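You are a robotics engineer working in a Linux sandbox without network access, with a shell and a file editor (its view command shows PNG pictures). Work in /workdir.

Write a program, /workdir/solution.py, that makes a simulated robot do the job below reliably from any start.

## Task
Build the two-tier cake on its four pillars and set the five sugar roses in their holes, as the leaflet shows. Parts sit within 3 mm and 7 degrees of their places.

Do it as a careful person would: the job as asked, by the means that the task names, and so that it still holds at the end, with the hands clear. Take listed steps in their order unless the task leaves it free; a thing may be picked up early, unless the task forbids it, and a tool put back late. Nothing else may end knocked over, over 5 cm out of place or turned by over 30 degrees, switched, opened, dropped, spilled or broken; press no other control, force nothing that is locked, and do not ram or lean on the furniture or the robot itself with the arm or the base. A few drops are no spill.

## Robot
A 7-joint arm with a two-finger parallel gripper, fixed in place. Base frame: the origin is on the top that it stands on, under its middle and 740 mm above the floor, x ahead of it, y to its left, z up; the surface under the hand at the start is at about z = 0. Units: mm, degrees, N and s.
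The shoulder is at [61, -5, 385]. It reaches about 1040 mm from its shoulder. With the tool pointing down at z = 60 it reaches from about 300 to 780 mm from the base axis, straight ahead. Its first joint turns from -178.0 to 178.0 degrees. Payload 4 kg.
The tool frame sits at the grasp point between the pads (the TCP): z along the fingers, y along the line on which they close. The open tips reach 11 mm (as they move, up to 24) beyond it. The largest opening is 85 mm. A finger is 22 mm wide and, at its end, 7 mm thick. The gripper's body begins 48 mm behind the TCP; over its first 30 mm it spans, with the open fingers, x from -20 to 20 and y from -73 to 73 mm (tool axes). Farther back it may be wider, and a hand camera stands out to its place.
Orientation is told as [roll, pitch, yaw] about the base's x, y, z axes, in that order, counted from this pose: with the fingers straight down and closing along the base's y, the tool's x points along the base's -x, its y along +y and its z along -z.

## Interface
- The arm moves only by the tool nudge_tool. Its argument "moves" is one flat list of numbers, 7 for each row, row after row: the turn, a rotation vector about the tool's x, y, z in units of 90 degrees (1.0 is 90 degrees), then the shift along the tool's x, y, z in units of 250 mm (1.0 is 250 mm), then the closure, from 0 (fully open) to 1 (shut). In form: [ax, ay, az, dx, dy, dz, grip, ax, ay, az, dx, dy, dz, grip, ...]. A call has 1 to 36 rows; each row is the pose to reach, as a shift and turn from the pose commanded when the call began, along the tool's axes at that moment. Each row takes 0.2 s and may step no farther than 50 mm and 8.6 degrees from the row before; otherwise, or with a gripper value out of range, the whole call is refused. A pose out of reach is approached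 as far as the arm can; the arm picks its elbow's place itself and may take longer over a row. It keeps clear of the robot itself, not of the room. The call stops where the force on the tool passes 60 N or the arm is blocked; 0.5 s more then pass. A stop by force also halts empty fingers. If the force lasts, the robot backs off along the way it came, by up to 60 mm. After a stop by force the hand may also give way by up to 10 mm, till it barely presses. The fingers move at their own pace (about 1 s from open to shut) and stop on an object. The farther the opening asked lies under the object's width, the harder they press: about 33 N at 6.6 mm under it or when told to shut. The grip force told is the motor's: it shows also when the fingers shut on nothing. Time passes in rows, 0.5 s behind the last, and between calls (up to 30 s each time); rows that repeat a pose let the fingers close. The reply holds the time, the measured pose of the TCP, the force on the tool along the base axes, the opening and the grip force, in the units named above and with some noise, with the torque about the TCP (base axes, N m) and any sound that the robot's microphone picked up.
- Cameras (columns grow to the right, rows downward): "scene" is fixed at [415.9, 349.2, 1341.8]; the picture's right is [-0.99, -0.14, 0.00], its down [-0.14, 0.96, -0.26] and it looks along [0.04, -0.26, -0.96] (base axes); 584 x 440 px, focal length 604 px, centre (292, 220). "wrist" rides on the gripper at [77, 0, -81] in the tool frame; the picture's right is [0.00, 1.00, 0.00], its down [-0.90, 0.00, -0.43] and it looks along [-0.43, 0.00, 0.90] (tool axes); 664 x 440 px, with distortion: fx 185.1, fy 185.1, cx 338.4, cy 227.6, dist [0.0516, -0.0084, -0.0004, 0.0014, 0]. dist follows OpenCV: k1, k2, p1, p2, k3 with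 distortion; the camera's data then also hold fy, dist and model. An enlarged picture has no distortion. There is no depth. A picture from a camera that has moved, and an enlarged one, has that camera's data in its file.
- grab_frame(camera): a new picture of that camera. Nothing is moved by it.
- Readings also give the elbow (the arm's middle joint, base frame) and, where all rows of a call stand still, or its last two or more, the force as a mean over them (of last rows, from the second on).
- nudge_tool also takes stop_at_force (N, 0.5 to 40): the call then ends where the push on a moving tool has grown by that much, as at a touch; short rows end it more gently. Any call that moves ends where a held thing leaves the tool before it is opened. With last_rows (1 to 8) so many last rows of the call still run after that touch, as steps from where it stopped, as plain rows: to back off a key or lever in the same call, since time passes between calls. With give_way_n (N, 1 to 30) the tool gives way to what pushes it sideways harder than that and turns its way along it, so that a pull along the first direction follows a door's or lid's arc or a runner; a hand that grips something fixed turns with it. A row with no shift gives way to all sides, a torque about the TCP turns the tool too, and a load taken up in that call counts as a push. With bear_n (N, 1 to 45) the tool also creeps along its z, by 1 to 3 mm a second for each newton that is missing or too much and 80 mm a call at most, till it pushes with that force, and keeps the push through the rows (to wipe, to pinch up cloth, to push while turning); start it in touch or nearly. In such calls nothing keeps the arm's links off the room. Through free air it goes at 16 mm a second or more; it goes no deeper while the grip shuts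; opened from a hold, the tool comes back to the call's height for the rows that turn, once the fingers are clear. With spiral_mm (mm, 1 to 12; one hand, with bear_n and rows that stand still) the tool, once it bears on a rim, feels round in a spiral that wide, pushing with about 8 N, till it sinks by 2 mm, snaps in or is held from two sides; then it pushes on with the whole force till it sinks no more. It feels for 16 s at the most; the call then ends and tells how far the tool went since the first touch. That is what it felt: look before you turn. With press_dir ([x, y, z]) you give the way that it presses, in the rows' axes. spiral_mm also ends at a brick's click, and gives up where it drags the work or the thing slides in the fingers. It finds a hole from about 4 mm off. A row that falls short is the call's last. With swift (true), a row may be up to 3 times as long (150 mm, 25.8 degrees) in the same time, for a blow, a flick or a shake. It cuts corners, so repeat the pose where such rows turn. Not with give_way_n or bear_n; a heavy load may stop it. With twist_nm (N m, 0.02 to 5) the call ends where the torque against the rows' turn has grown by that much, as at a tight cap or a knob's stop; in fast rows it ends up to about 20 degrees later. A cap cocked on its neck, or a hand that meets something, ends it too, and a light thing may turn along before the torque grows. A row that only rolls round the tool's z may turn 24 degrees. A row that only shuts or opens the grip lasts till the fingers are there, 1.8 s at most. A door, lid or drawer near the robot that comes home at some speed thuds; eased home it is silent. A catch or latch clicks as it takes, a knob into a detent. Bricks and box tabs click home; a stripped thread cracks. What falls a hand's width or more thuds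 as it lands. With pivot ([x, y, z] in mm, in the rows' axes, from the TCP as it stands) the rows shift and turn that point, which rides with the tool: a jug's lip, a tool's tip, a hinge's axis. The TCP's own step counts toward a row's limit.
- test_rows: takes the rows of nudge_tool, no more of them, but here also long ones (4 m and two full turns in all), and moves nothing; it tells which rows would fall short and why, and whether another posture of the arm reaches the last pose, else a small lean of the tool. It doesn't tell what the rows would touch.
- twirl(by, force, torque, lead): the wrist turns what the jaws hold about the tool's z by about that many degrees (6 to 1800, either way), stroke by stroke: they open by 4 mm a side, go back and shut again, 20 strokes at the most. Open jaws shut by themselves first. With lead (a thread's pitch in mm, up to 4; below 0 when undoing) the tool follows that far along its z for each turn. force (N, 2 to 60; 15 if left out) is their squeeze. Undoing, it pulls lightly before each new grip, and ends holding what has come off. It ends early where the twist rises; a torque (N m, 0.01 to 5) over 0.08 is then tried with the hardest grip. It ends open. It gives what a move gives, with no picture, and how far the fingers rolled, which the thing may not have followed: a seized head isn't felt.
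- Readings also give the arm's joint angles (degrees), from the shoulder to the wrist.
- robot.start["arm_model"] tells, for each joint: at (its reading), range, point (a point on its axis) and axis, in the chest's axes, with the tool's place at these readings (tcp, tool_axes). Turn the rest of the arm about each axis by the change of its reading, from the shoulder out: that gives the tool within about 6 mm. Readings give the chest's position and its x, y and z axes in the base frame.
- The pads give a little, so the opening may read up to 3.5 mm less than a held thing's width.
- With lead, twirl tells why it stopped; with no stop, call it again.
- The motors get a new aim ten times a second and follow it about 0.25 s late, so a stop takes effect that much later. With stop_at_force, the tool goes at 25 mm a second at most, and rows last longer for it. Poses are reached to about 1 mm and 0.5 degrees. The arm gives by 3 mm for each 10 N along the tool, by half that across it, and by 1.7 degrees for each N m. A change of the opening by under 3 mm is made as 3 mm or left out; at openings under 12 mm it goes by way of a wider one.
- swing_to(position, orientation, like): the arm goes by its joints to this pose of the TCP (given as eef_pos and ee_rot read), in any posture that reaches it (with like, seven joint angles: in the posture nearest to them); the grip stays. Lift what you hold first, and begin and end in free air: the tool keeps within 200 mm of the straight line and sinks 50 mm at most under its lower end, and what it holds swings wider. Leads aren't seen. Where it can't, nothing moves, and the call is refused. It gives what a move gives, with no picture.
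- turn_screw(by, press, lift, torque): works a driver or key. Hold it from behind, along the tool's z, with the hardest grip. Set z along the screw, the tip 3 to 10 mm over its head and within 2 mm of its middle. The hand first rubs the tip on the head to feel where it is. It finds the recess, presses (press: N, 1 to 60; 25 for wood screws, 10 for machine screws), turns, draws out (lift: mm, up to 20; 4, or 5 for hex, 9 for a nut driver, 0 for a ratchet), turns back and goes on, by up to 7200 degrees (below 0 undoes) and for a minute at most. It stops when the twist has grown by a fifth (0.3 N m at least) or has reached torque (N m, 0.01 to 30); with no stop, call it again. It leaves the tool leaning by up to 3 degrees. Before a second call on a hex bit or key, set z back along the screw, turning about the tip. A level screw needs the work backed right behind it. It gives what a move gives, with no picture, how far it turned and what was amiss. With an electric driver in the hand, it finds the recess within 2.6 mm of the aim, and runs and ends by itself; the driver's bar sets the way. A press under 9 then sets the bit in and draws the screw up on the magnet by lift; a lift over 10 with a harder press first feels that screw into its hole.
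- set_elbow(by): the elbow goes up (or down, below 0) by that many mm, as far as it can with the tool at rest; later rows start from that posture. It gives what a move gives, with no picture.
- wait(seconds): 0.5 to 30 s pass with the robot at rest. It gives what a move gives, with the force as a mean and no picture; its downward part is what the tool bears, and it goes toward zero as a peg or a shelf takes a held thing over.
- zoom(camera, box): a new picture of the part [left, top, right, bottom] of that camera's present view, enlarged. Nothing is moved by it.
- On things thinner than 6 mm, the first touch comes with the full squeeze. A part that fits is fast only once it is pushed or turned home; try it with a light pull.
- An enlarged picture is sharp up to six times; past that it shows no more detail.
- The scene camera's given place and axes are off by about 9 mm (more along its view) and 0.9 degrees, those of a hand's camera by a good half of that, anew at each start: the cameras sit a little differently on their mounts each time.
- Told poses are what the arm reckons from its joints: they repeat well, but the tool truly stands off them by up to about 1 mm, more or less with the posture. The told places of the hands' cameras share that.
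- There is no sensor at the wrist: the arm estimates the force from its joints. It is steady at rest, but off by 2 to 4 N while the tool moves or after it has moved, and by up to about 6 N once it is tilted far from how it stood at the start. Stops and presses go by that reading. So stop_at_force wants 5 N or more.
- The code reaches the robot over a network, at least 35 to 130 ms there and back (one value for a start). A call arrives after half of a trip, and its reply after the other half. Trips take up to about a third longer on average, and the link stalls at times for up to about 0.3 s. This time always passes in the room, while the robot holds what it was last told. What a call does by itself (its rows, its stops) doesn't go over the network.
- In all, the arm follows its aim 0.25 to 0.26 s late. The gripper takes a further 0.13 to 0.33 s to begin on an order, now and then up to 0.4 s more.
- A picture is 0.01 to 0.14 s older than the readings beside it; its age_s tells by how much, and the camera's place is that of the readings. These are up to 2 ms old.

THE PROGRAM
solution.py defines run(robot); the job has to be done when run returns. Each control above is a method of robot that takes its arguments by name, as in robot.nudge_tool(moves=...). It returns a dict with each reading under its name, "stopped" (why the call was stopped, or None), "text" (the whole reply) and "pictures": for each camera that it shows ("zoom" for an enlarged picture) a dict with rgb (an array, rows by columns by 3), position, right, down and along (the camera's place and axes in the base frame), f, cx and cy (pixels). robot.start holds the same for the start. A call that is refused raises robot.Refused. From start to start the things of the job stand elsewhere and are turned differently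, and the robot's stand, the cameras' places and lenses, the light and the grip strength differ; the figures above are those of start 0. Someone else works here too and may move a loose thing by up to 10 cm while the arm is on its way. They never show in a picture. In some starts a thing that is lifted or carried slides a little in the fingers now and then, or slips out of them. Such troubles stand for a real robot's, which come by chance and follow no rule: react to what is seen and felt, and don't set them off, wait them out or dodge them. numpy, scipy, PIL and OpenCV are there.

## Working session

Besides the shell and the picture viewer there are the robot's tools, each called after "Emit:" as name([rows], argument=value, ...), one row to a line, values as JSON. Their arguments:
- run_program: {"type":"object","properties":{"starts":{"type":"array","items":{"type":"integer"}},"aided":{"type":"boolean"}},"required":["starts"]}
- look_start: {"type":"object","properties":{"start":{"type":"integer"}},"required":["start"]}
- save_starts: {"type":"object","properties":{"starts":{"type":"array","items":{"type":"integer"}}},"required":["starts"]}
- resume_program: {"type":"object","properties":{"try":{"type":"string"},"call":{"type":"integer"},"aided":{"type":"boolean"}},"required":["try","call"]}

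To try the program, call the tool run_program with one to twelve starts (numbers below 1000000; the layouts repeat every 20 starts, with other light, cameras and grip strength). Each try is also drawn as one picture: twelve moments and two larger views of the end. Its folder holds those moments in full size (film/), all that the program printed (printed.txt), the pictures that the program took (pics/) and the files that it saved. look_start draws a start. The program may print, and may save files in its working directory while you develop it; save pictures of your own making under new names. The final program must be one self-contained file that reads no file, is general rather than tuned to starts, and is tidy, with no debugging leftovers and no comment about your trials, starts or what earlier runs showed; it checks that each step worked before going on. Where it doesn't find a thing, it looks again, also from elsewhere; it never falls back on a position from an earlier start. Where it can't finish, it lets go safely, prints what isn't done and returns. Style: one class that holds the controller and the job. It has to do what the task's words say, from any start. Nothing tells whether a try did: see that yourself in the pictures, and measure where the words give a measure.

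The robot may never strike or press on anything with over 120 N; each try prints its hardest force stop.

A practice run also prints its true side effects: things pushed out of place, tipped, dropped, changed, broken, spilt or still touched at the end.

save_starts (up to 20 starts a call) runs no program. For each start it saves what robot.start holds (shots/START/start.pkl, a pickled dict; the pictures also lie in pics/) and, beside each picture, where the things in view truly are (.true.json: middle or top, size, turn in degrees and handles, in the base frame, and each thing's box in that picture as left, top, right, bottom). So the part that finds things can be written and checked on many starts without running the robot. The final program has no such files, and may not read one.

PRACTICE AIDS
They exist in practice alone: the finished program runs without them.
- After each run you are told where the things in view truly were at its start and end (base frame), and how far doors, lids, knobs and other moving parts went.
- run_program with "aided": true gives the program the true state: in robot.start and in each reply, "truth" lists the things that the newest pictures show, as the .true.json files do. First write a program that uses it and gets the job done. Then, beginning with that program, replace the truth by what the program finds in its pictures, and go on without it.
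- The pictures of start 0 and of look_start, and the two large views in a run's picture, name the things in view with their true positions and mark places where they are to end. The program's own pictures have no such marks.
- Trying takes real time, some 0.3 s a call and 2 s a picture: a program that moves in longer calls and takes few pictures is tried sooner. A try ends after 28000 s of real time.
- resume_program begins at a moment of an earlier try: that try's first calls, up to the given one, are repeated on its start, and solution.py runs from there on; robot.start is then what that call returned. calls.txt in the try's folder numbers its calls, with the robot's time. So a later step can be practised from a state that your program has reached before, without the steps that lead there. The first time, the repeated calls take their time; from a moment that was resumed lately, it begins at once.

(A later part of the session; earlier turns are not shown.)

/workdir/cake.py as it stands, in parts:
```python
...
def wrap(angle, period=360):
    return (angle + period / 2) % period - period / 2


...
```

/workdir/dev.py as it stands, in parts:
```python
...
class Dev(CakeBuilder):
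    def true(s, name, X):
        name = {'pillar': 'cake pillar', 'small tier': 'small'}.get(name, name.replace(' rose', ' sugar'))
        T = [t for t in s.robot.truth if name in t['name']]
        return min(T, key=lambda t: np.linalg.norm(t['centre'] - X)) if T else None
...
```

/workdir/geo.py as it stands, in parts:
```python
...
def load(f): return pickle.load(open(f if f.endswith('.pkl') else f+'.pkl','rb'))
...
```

Emit:
run_program(starts=[104,106,112,113,114,115,116,117], aided=true)

```text
start 104: the program ran to its end; ended at 391 s after 300 calls; force stops 0; side effects: none; picture: runs/055_start104/film.png
truly, at the start (base frame, mm): large iced cake middle [510.0, 16.0, 50.0], turned 180.0 degrees; cake pillar middle [656.0, 1.0, 73.0], turned 176.0 degrees; cake pillar middle [654.0, -48.0, 73.0], turned 176.0 degrees; cake pillar middle [649.0, -100.0, 73.0], turned 176.0 degrees; cake pillar middle [645.0, -148.0, 73.0], turned 176.0 degrees; pink sugar rose middle [750.0, 60.0, 39.0], turned 176.0 degrees; pink sugar rose middle [738.0, -105.0, 39.0], turned 176.0 degrees; yellow sugar rose middle [746.0, 5.0, 39.0], turned 176.0 degrees; yellow sugar rose middle [734.0, -160.0, 39.0], turned 176.0 degrees; small iced cake middle [289.0, -17.0, 74.0], turned 176.0 degrees; red sugar rose middle [742.0, -50.0, 42.0], turned 176.0 degrees; wooden pastry board middle [493.0, -32.0, 6.0], turned 176.0 degrees
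truly, at the end (base frame, mm): large iced cake middle [510.0, 15.0, 50.0], turned -178.0 degrees; pink sugar rose middle [449.0, 13.0, 88.0], turned 89.0 degrees; pink sugar rose middle [572.0, 17.0, 88.0], turned 92.0 degrees; yellow sugar rose middle [509.0, 77.0, 88.0], turned -179.0 degrees; small iced cake middle [510.0, 15.0, 169.0], turned -179.0 degrees; red sugar rose middle [509.0, 16.0, 203.0], turned 130.0 degrees; wooden pastry board middle [493.0, -32.0, 6.0], turned 176.0 degrees; pillar holder middle [650.0, -73.0, 29.0], turned 176.0 degrees; beech riser middle [289.0, -17.0, 28.0], turned 176.0 degrees; rose holder middle [742.0, -50.0, 25.0], turned 176.0 degrees
tier_seated 275 True [  0.   0. 119.] 0 -1.0
The cake is built.
t 391.2 calls 300 pics 68

start 106: the program ran to its end; ended at 394 s after 301 calls; force stops 0; side effects: none; picture: runs/055_start106/film.png
truly, at the start (base frame, mm): large iced cake middle [426.0, -27.0, 50.0], turned 101.0 degrees; cake pillar middle [603.0, 85.0, 73.0], turned 178.0 degrees; cake pillar middle [602.0, 36.0, 73.0], turned 178.0 degrees; cake pillar middle [600.0, -16.0, 73.0], turned 178.0 degrees; cake pillar middle [598.0, -65.0, 73.0], turned 178.0 degrees; pink sugar rose middle [695.0, 147.0, 39.0], turned 178.0 degrees; pink sugar rose middle [689.0, -18.0, 39.0], turned 178.0 degrees; yellow sugar rose middle [693.0, 92.0, 39.0], turned 178.0 degrees; yellow sugar rose middle [687.0, -73.0, 39.0], turned 178.0 degrees; small iced cake middle [237.0, 53.0, 74.0], turned 178.0 degrees; red sugar rose middle [691.0, 37.0, 42.0], turned 178.0 degrees; tiered cake leaflet middle [556.0, -299.0, 133.0], turned -176.0 degrees; pillar holder middle [600.0, 10.0, 29.0],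 turned 178.0 degrees; wooden pastry board middle [441.0, 46.0, 6.0], turned 178.0 degrees; rose holder middle [691.0, 37.0, 25.0], turned 178.0 degrees
truly, at the end (base frame, mm): large iced cake middle [426.0, -27.0, 50.0], turned 101.0 degrees; pink sugar rose middle [366.0, -39.0, 88.0], turned 101.0 degrees; pink sugar rose middle [487.0, -15.0, 88.0], turned 101.0 degrees; yellow sugar rose middle [415.0, 34.0, 88.0], turned -170.0 degrees; small iced cake middle [425.0, -28.0, 169.0], turned -169.0 degrees; red sugar rose middle [425.0, -28.0, 203.0], turned 133.0 degrees; wooden pastry board middle [441.0, 46.0, 6.0], turned 178.0 degrees; pillar holder middle [602.0, 10.0, 29.0], turned 177.0 degrees; beech riser middle [236.0, 53.0, 28.0], turned 178.0 degrees; tiered cake leaflet middle [556.0, -299.0, 133.0], turned -176.0 degrees; rose holder middle [692.0, 37.0, 25.0], turned 178.0 degrees
tier_seated 275 True [ -1.  -1. 119.] 0 0.0
The cake is built.
t 393.9 calls 301 pics 69

start 112: the program ran to its end; ended at 412 s after 302 calls; force stops 0; side effects: none; picture: runs/055_start112/film.png
truly, at the start (base frame, mm): large iced cake middle [487.0, -33.0, 50.0], turned 167.0 degrees; cake pillar middle [656.0, -34.0, 73.0], turned 176.0 degrees; cake pillar middle [654.0, -83.0, 73.0], turned 176.0 degrees; cake pillar middle [650.0, -135.0, 73.0], turned 176.0 degrees; cake pillar middle [646.0, -184.0, 73.0], turned 176.0 degrees; pink sugar rose middle [751.0, 24.0, 39.0], turned 176.0 degrees; pink sugar rose middle [739.0, -140.0, 39.0], turned 176.0 degrees; yellow sugar rose middle [747.0, -31.0, 39.0], turned 176.0 degrees; yellow sugar rose middle [735.0, -195.0, 39.0], turned 176.0 degrees; small iced cake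 middle [289.0, -54.0, 74.0], turned 176.0 degrees; red sugar rose middle [743.0, -86.0, 42.0], turned 176.0 degrees; pillar holder middle [651.0, -109.0, 29.0], turned 176.0 degrees; wooden pastry board middle [494.0, -68.0, 6.0], turned 176.0 degrees; tiered cake leaflet middle [582.0, -391.0, 133.0], turned 173.0 degrees; rose holder middle [743.0, -86.0, 25.0], turned 176.0 degrees
truly, at the end (base frame, mm): large iced cake middle [486.0, -34.0, 50.0], turned 168.0 degrees; pink sugar rose middle [426.0, -20.0, 88.0], turned 78.0 degrees; pink sugar rose middle [546.0, -47.0, 88.0], turned 78.0 degrees; yellow sugar rose middle [499.0, 26.0, 88.0], turned 168.0 degrees; small iced cake middle [487.0, -34.0, 169.0], turned 167.0 degrees; red sugar rose middle [486.0, -34.0, 203.0], turned 131.0 degrees; wooden pastry board middle [494.0, -68.0, 6.0], turned 176.0 degrees; pillar holder middle [652.0, -109.0, 29.0], turned 176.0 degrees; beech riser middle [289.0, -53.0, 28.0], turned 176.0 degrees; rose holder middle [743.0, -85.0, 25.0], turned 176.0 degrees
truly, parts that move: door lever turns from 0 (shut) to 40 (open) degrees: -0 at the start, -0 to -0 on the way, -0 at the end
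tier_seated 277 True [  1.   0. 119.] 0 -1.0
The cake is built.
t 411.8 calls 302 pics 68

start 113: the program ran to its end; ended at 407 s after 306 calls; force stops 0; side effects: none; picture: runs/055_start113/film.png
truly, at the start (base frame, mm): large iced cake middle [420.0, 47.0, 50.0], turned -87.0 degrees; cake pillar middle [600.0, 43.0, 73.0], turned 180.0 degrees; cake pillar middle [601.0, -6.0, 73.0], turned 180.0 degrees; cake pillar middle [600.0, -58.0, 73.0], turned 180.0 degrees; cake pillar middle [599.0, -107.0, 73.0], turned 180.0 degrees; pink sugar rose middle [690.0, 108.0, 39.0], turned 180.0 degrees; pink sugar rose middle [689.0, -57.0, 39.0], turned 180.0 degrees; yellow sugar rose middle [690.0, 53.0, 39.0], turned 180.0 degrees; yellow sugar rose middle [689.0, -112.0, 39.0], turned 180.0 degrees; small iced cake middle [234.0, 0.0, 74.0], turned 180.0 degrees; red sugar rose middle [689.0, -2.0, 42.0], turned 180.0 degrees
truly, at the end (base frame, mm): large iced cake middle [419.0, 47.0, 50.0], turned -87.0 degrees; pink sugar rose middle [358.0, 44.0, 88.0], turned 92.0 degrees; pink sugar rose middle [481.0, 50.0, 88.0], turned 93.0 degrees; yellow sugar rose middle [416.0, 108.0, 88.0], turned -178.0 degrees; small iced cake middle [420.0, 47.0, 169.0], turned -176.0 degrees; red sugar rose middle [419.0, 47.0, 203.0], turned 135.0 degrees; wooden pastry board middle [439.0, -1.0, 6.0], turned 180.0 degrees; beech riser middle [234.0, -1.0, 28.0], turned 180.0 degrees; pillar holder middle [599.0, -32.0, 29.0], turned -180.0 degrees; rose holder middle [689.0, -2.0, 25.0], turned 180.0 degrees
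tier_seated 281 True [  1.   0. 119.] 0 1.0
The cake is built.
t 406.9 calls 306 pics 68

start 114: the program ran to its end; ended at 387 s after 301 calls; force stops 0; side effects: none; picture: runs/055_start114/film.png
truly, at the start (base frame, mm): large iced cake middle [444.0, 35.0, 50.0], turned -178.0 degrees; cake pillar middle [601.0, 116.0, 73.0], turned -178.0 degrees; cake pillar middle [604.0, 67.0, 73.0], turned -178.0 degrees; cake pillar middle [606.0, 15.0, 73.0], turned -178.0 degrees; cake pillar middle [607.0, -33.0, 73.0], turned -178.0 degrees; pink sugar rose middle [688.0, 185.0, 39.0], turned -178.0 degrees; pink sugar rose middle [695.0, 20.0, 39.0], turned -178.0 degrees; yellow sugar rose middle [690.0, 130.0, 39.0], turned -178.0 degrees; yellow sugar rose middle [697.0, -35.0, 39.0], turned -178.0 degrees; small iced cake middle [238.0, 57.0, 74.0], turned -178.0 degrees; red sugar rose middle [693.0, 75.0, 42.0], turned -178.0 degrees; pillar holder middle [604.0, 42.0, 29.0], turned -178.0 degrees; wooden pastry board middle [443.0, 65.0, 6.0], turned -178.0 degrees; rose holder middle [693.0, 75.0, 25.0], turned -178.0 degrees; tiered cake leaflet middle [503.0, -256.0, 133.0], turned -178.0 degrees; beech riser middle [238.0, 57.0, 28.0], turned -178.0 degrees
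truly, at the end (base frame, mm): large iced cake middle [445.0, 37.0, 50.0], turned -178.0 degrees; cake pillar middle [419.0, 61.0, 92.0], turned 78.0 degrees; cake pillar middle [421.0, 10.0, 92.0], turned 135.0 degrees; cake pillar middle [470.0, 64.0, 92.0], turned 139.0 degrees; pink sugar rose middle [384.0, 35.0, 88.0], turned 92.0 degrees; pink sugar rose middle [506.0, 40.0, 88.0], turned 93.0 degrees; yellow sugar rose middle [442.0, 98.0, 88.0], turned 168.0 degrees; small iced cake middle [444.0, 36.0, 169.0], turned -177.0 degrees; red sugar rose middle [444.0, 35.0, 203.0], turned 137.0 degrees; wooden pastry board middle [443.0, 65.0, 6.0], turned -178.0 degrees; pillar holder middle [607.0, 42.0, 29.0], turned -178.0 degrees; beech riser middle [238.0, 56.0, 28.0], turned -178.0 degrees; tiered cake leaflet middle [503.0, -256.0, 133.0], turned -178.0 degrees; rose holder middle [693.0, 75.0, 25.0], turned -178.0 degrees
SLID 43 pillar [-0.5 -0.8  4.9] tilt 0 est err [0.8 0.3 1.1]
STOP 263 339.0 [444.5, 37.3, 188.2] 71.4 4.7 [0.4, -0.3, 1.5] stopped in row 5: the held t
tier_seated 276 True [ -1.  -1. 119.] 0 1.0
The cake is built.
t 387.3 calls 301 pics 69

start 115: the program ran to its end; ended at 399 s after 301 calls; force stops 0; side effects: none; picture: runs/055_start115/film.png
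truly, at the start (base frame, mm): large iced cake middle [441.0, -40.0, 50.0], turned 180.0 degrees; cake pillar middle [602.0, 34.0, 73.0], turned 180.0 degrees; cake pillar middle [603.0, -15.0, 73.0], turned 180.0 degrees; cake pillar middle [602.0, -67.0, 73.0], turned 180.0 degrees; cake pillar middle [601.0, -116.0, 73.0], turned 180.0 degrees; pink sugar rose middle [692.0, 99.0, 39.0], turned 180.0 degrees; pink sugar rose middle [691.0, -66.0, 39.0], turned 180.0 degrees; yellow sugar rose middle [692.0, 44.0, 39.0], turned 180.0 degrees; yellow sugar rose middle [691.0, -121.0, 39.0], turned 180.0 degrees; small iced cake middle [237.0, -8.0, 74.0], turned 180.0 degrees; red sugar rose middle [692.0, -11.0, 42.0], turned 180.0 degrees; tiered cake leaflet middle [578.0, -337.0, 133.0], turned 177.0 degrees
truly, at the end (base frame, mm): large iced cake middle [443.0, -40.0, 50.0], turned 179.0 degrees; pink sugar rose middle [381.0, -38.0, 88.0], turned 86.0 degrees; pink sugar rose middle [504.0, -42.0, 88.0], turned 89.0 degrees; yellow sugar rose middle [443.0, 21.0, 88.0], turned -179.0 degrees; small iced cake middle [443.0, -40.0, 169.0], turned 178.0 degrees; red sugar rose middle [443.0, -41.0, 203.0], turned 135.0 degrees; wooden pastry board middle [442.0, -10.0, 6.0], turned 180.0 degrees; pillar holder middle [604.0, -41.0, 29.0], turned 179.0 degrees; beech riser middle [236.0, -8.0, 28.0], turned 180.0 degrees; rose holder middle [692.0, -11.0, 25.0], turned 180.0 degrees; tiered cake leaflet middle [578.0, -337.0, 133.0], turned 177.0 degrees
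feet 276 pic 62 err -2.7
tier_seated 276 True [  0.   0. 119.] 0 -1.0
The cake is built.
t 399.2 calls 301 pics 68

start 116: the program ran to its end; ended at 398 s after 300 calls; force stops 0; side effects: none; picture: runs/055_start116/film.png
truly, at the start (base frame, mm): large iced cake middle [442.0, 93.0, 50.0], turned -179.0 degrees; cake pillar middle [601.0, 171.0, 73.0], turned -179.0 degrees; cake pillar middle [603.0, 122.0, 73.0], turned -179.0 degrees; cake pillar middle [604.0, 70.0, 73.0], turned -179.0 degrees; cake pillar middle [604.0, 21.0, 73.0], turned -179.0 degrees; pink sugar rose middle [689.0, 238.0, 39.0], turned -179.0 degrees; pink sugar rose middle [693.0, 73.0, 39.0], turned -179.0 degrees; yellow sugar rose middle [691.0, 183.0, 39.0], turned -179.0 degrees; yellow sugar rose middle [694.0, 18.0, 39.0], turned -179.0 degrees; small iced cake middle [237.0, 119.0, 74.0], turned -179.0 degrees; red sugar rose middle [692.0, 128.0, 42.0], turned -179.0 degrees; wooden pastry board middle [442.0, 123.0, 6.0], turned -179.0 degrees; pillar holder middle [602.0, 96.0, 29.0], turned -179.0 degrees; rose holder middle [692.0, 128.0, 25.0], turned -179.0 degrees
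truly, at the end (base frame, mm): large iced cake middle [442.0, 94.0, 50.0], turned -179.0 degrees; pink sugar rose middle [504.0, 96.0, 88.0], turned 91.0 degrees; yellow sugar rose middle [442.0, 156.0, 88.0], turned -180.0 degrees; small iced cake middle [442.0, 94.0, 169.0], turned -179.0 degrees; red sugar rose middle [441.0, 94.0, 203.0], turned 136.0 degrees; wooden pastry board middle [442.0, 123.0, 6.0], turned -179.0 degrees; pillar holder middle [599.0, 96.0, 29.0], turned -179.0 degrees; tiered cake leaflet middle [416.0, -184.0, 133.0], turned 176.0 degrees; beech riser middle [236.0, 119.0, 28.0], turned -179.0 degrees; rose holder middle [690.0, 128.0, 25.0], turned -180.0 degrees
SLID 117 pillar [-2.9 -0.1  0.2] tilt 0 est err [-0.5  0.5  1.1]
SLID 149 pink rose [-1.   0.2  0.2] tilt 3 est err [-0.8 -0.1  1.5]
SLID 175 pink rose [-0.8 -0.1  0.6] tilt 3 est err [-0.1  0.4  2.5]
SLID 197 yellow rose [-0.7 -0.4  0.2] tilt 3 est err [ 0.3 -0.3  0.6]
SLID 201 yellow rose [-1.6  0.2  0.3] tilt 3 est err [-0.2 -0.2 -0. ]
tier_seated 275 True [  0.   0. 119.] 0 0.0
The cake is built.
t 398.3 calls 300 pics 69

start 117: the program ran to its end; ended at 397 s after 300 calls; force stops 0; side effects: none; picture: runs/055_start117/film.png
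truly, at the start (base frame, mm): large iced cake middle [442.0, -5.0, 50.0], turned 177.0 degrees; cake pillar middle [607.0, 61.0, 73.0], turned 177.0 degrees; cake pillar middle [605.0, 11.0, 73.0], turned 177.0 degrees; cake pillar middle [601.0, -41.0, 73.0], turned 177.0 degrees; cake pillar middle [598.0, -89.0, 73.0], turned 177.0 degrees; pink sugar rose middle [700.0, 120.0, 39.0], turned 177.0 degrees; pink sugar rose middle [690.0, -45.0, 39.0], turned 177.0 degrees; yellow sugar rose middle [697.0, 65.0, 39.0], turned 177.0 degrees; yellow sugar rose middle [687.0, -99.0, 39.0], turned 177.0 degrees; small iced cake middle [239.0, 37.0, 74.0], turned 177.0 degrees; red sugar rose middle [694.0, 10.0, 42.0], turned 177.0 degrees; wooden pastry board middle [444.0, 25.0, 6.0], turned 177.0 degrees; pillar holder middle [602.0, -14.0, 29.0], turned 177.0 degrees; rose holder middle [694.0, 10.0, 25.0], turned 177.0 degrees; beech riser middle [239.0, 37.0, 28.0], turned 177.0 degrees
truly, at the end (base frame, mm): large iced cake middle [443.0, -5.0, 50.0], turned 176.0 degrees; pink sugar rose middle [504.0, -9.0, 88.0], turned 87.0 degrees; yellow sugar rose middle [447.0, 56.0, 88.0], turned 177.0 degrees; small iced cake middle [442.0, -4.0, 169.0], turned 177.0 degrees; red sugar rose middle [442.0, -5.0, 203.0], turned 146.0 degrees; wooden pastry board middle [444.0, 25.0, 6.0], turned 177.0 degrees; pillar holder middle [605.0, -15.0, 29.0], turned 177.0 degrees; beech riser middle [239.0, 37.0, 28.0], turned 177.0 degrees; tiered cake leaflet middle [579.0, -285.0, 133.0], turned -178.0 degrees; rose holder middle [695.0, 10.0, 25.0], turned 176.0 degrees
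SLID 260 small tier [-0.1  0.1  2.8] tilt 1 est err [0.7 0.4 1.8]
tier_seated 275 True [ -1.   1. 119.] 0 1.0
The cake is built.
t 397.1 calls 300 pics 68
```

Emit:
look_start(start=106)

```text
t: 0.0
eef_pos: [498.1, -218.1, 296.3]
ee_rot: [0.0, -0.1, 0.1]
contact_force: [0.0, 0.0, 0.0]
torque: [0.0, 0.0, 0.0]
width: 85.1
grasp_force: 0.0
joint angles: [-8.7, 31.3, 28.4, 88.2, -16.0, 64.5, -139.4]
elbow: [278.0, -39.1, 743.0]
chest position: [-0.0, -0.1, 384.8]
chest axes: [[1.0, 0.0004, 0.0], [-0.0004, 1.0, 0.0], [0.0, 0.0, 1.0]]
pictures: runs/056_start106/pics/000_scene.png, runs/056_start106/pics/000_wrist.png
```

```bash
cd /workdir; python3 - <<'EOF'
import cv2,numpy as np
a=cv2.imread('runs/056_start106/pics/000_scene.png');b=cv2.imread('runs/056_start106/pics/000_wrist.png')
print(a.shape,b.shape)
h=max(a.shape[0],b.shape[0])
cv2.imwrite('tmp/a.png',cv2.resize(np.hstack([a,b]),None,fx=1.5,fy=1.5,interpolation=cv2.INTER_CUBIC))
EOF
ls runs/056_start106/pics; ls shots | tr '\n' ' '; ls tmp | tr '\n' ' '
```

```text
(440, 584, 3) (440, 664, 3)
000_scene.json
000_scene.png
000_wrist.json
000_wrist.png
0 1 10 11 12 13 14 15 16 17 18 19 2 3 4 5 6 7 8 9 a.png b.png cal7.npy cal_0.npy cal_11.npy cal_21.npy cal_22.npy cal_24.npy cal_25.npy cal_26.npy cal_28.npy cal_29.npy cal_3.npy cal_39.npy e5.pkl e6.pkl m0.png m12.png m18.png m6.png 
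```

View /workdir/tmp/a.png

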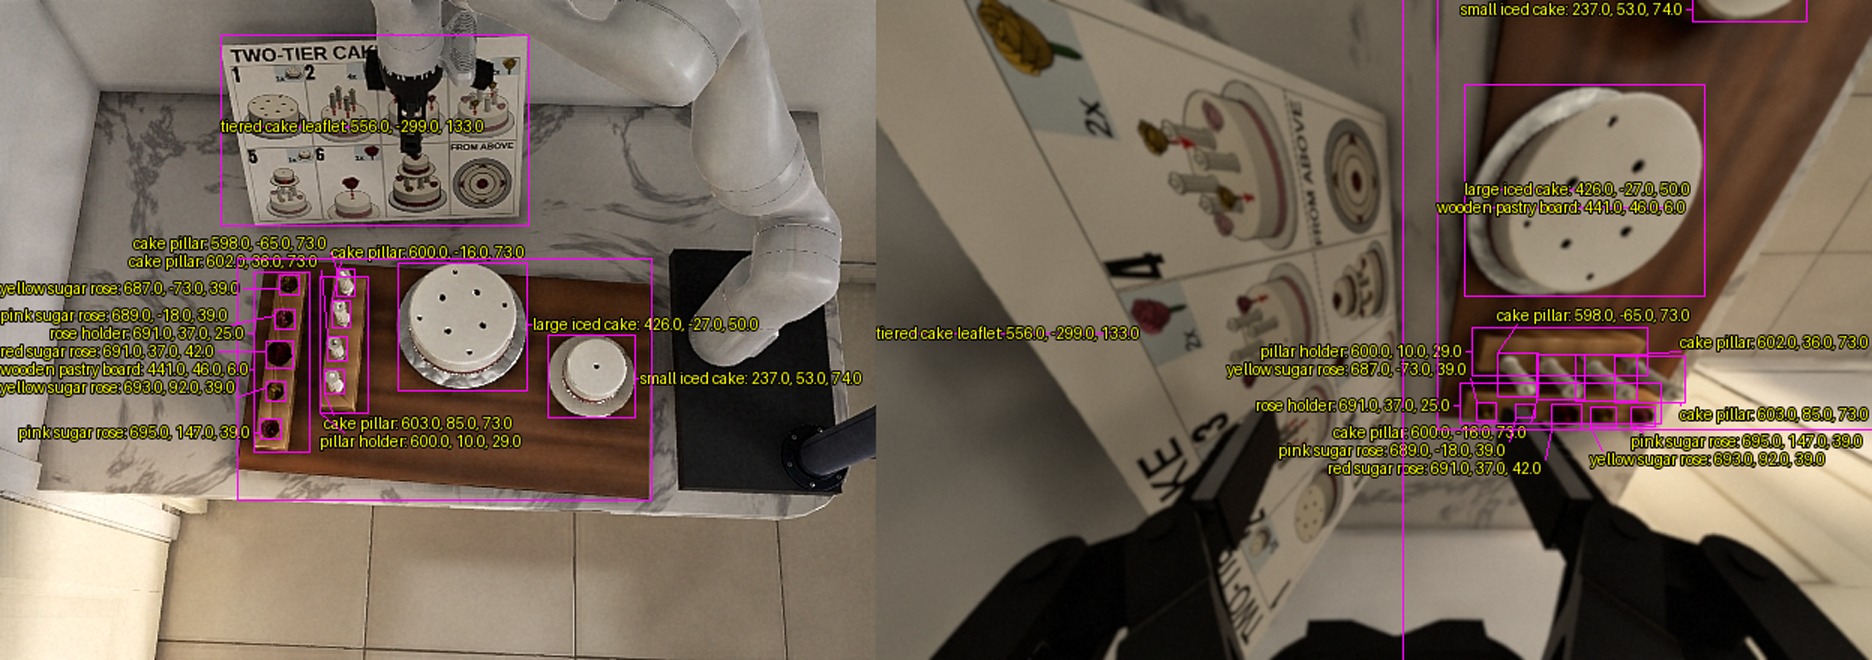

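```bash
cd /workdir; python3 - <<'EOF'
import json,glob
from cake import wrap
for k in range(20):
    T={}
    for f in glob.glob(f'shots/{k}/pics/*.true.json'):
        j=json.load(open(f)); j=j if isinstance(j,list) else j.get('things',j)
        for t in j: T[t['name']]=t
    c=T['large iced cake']; b=T.get('small iced cake') or T.get('cake pillar')
    print(k,c['centre'],c['yaw'],round(wrap(c['yaw']-b['yaw'])), end=' | ')
print(); print(c)
EOF
ls runs/055_start106/pics | head -30 | tr '\n' ' '
```

```text
0 [422.0, 44.0, 50.0] 95.0 -86 | 1 [492.0, 54.0, 50.0] 177.0 0 | 2 [450.0, 46.0, 50.0] 177.0 0 | 3 [447.0, 97.0, 50.0] -11.0 171 | 4 [510.0, 16.0, 50.0] 180.0 4 | 5 [444.0, -46.0, 50.0] -178.0 0 | 6 [426.0, -27.0, 50.0] 101.0 -77 | 7 [488.0, -69.0, 50.0] -178.0 0 | 8 [446.0, 27.0, 50.0] 180.0 0 | 9 [489.0, 42.0, 50.0] 178.0 0 | 10 [464.0, 53.0, 50.0] -180.0 0 | 11 [350.0, 273.0, 50.0] -130.0 0 | 12 [487.0, -33.0, 50.0] 167.0 -9 | 13 [420.0, 47.0, 50.0] -87.0 93 | 14 [444.0, 35.0, 50.0] -178.0 0 | 15 [441.0, -40.0, 50.0] 180.0 0 | 16 [442.0, 93.0, 50.0] -179.0 0 | 17 [442.0, -5.0, 50.0] 177.0 0 | 18 [440.0, -16.0, 50.0] -178.0 0 | 19 [368.0, 303.0, 50.0] -130.0 0 | 
{'name': 'large iced cake', 'centre': [368.0, 303.0, 50.0], 'size': [196.0, 196.0, 75.0], 'yaw': -130.0, 'tilt': 0, 'foot_top_z': [12.0, 87.0], 'box': [273, 153, 385, 264]}
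000_scene.json 000_scene.png 000_wrist.json 000_wrist.png 007_wrist.json 007_wrist.png 008_zoom.json 008_zoom.png 013_zoom.json 013_zoom.png 018_zoom.json 018_zoom.png 022_zoom.json 022_zoom.png 027_zoom.json 027_zoom.png 033_zoom.json 033_zoom.png 034_zoom.json 034_zoom.png 039_zoom.json 039_zoom.png 050_zoom.json 050_zoom.png 051_zoom.json 051_zoom.png 056_zoom.json 056_zoom.png 063_zoom.json 063_zoom.png 
```

```bash
cd /workdir; python3 - <<'EOF'
import cv2,numpy as np
ims=[cv2.imread(f'runs/055_start{s}/pics/{k}_zoom.png') for s in (106,) for k in ('013','018','022','027')]
ims=[cv2.resize(i,(800,530),interpolation=cv2.INTER_CUBIC) for i in ims]
cv2.imwrite('tmp/a.png',np.vstack([np.hstack(ims[:2]),np.hstack(ims[2:])]))
EOF
grep -l -i zoom runs/00*/calls.txt | head; ls runs | head -12
```

```text
runs/003_start7/calls.txt
runs/004_start7/calls.txt
runs/005_start7/calls.txt
runs/006_start7/calls.txt
runs/007_start7/calls.txt
runs/008_start7/calls.txt
runs/009_start7/calls.txt
002_start1
003_start7
004_start7
005_start7
006_start7
007_start7
008_start7
009_start7
010_start7
011_start7
012_start7
013_start0
```

View /workdir/tmp/a.png

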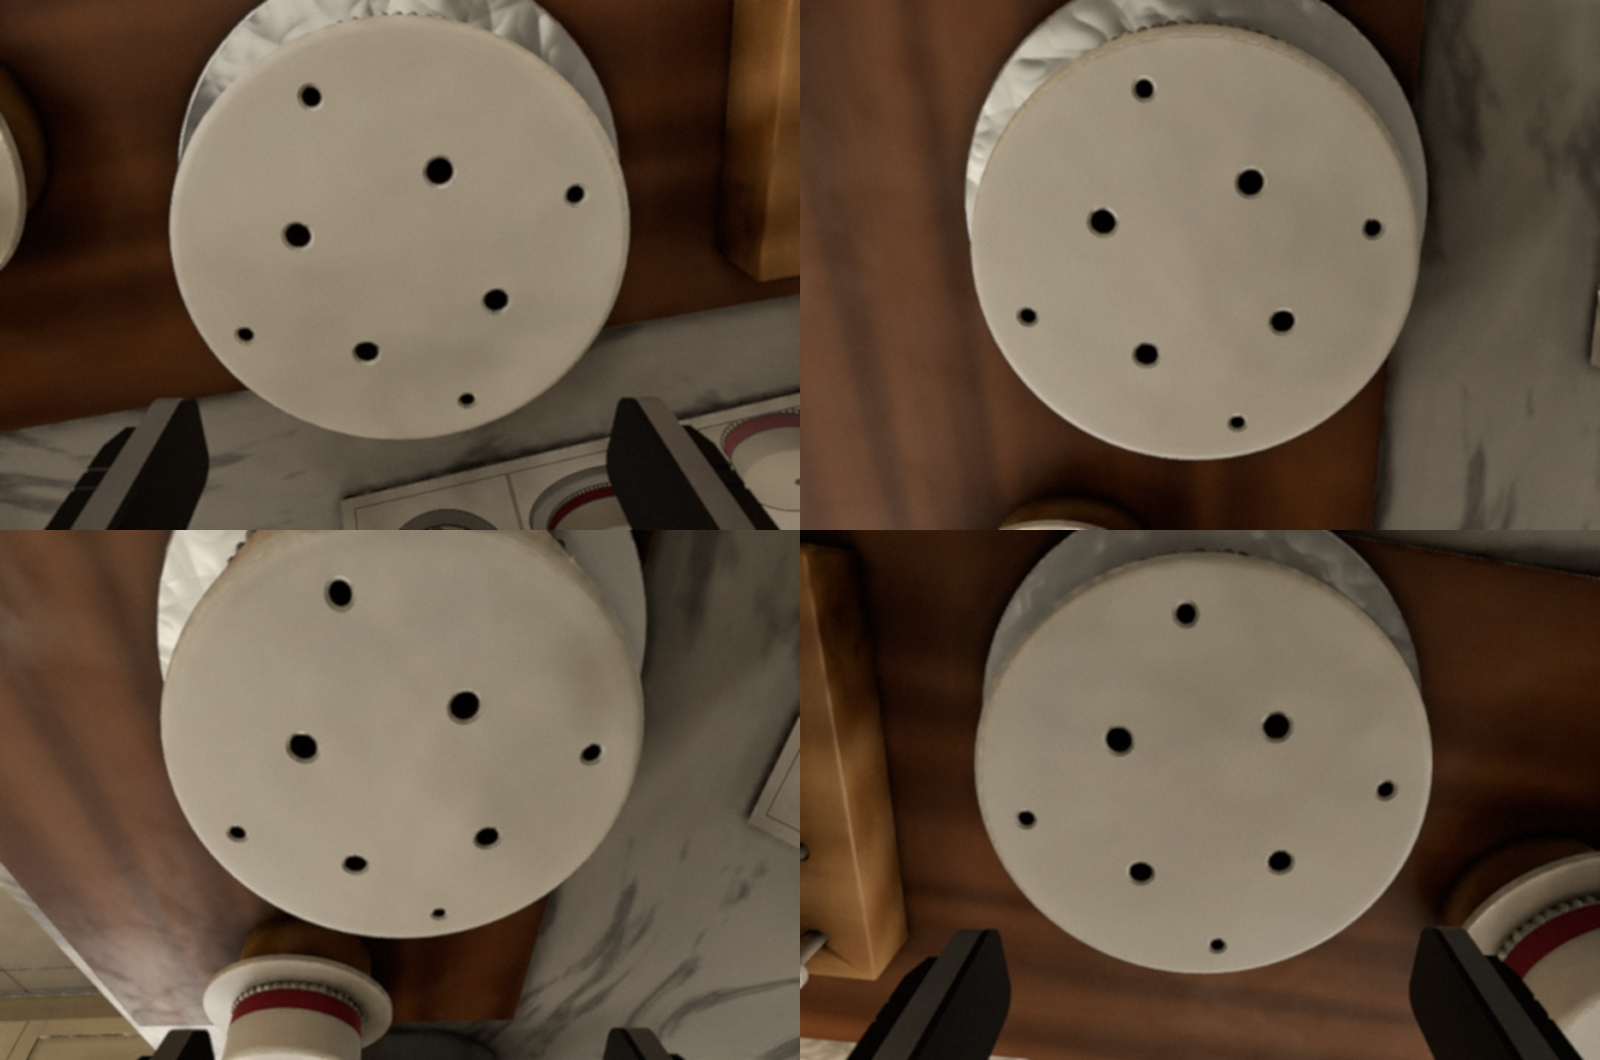

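```bash
cd /workdir; python3 - <<'EOF'
import json,glob,cv2,numpy as np
ims=[]
for k in range(20):
    j=json.load(open(f'shots/{k}/pics/000_scene.true.json')); j=j if isinstance(j,list) else j.get('things',j)
    t=[t for t in j if 'leaflet' in t['name']]
    im=cv2.imread(f'shots/{k}/pics/000_scene.png')
    if t:
        l,u,r,b=[int(max(0,v)) for v in t[0]['box']]; im=im[u:b,l:r]
    else: im=im[:200,120:400]
    im=cv2.resize(im,(380,240),interpolation=cv2.INTER_CUBIC); cv2.putText(im,str(k),(3,230),0,.6,(0,0,255),2); ims.append(im)
cv2.imwrite('tmp/a.png',np.vstack([np.hstack(ims[i:i+5]) for i in range(0,20,5)]))
EOF
```

```text
(no output)
```

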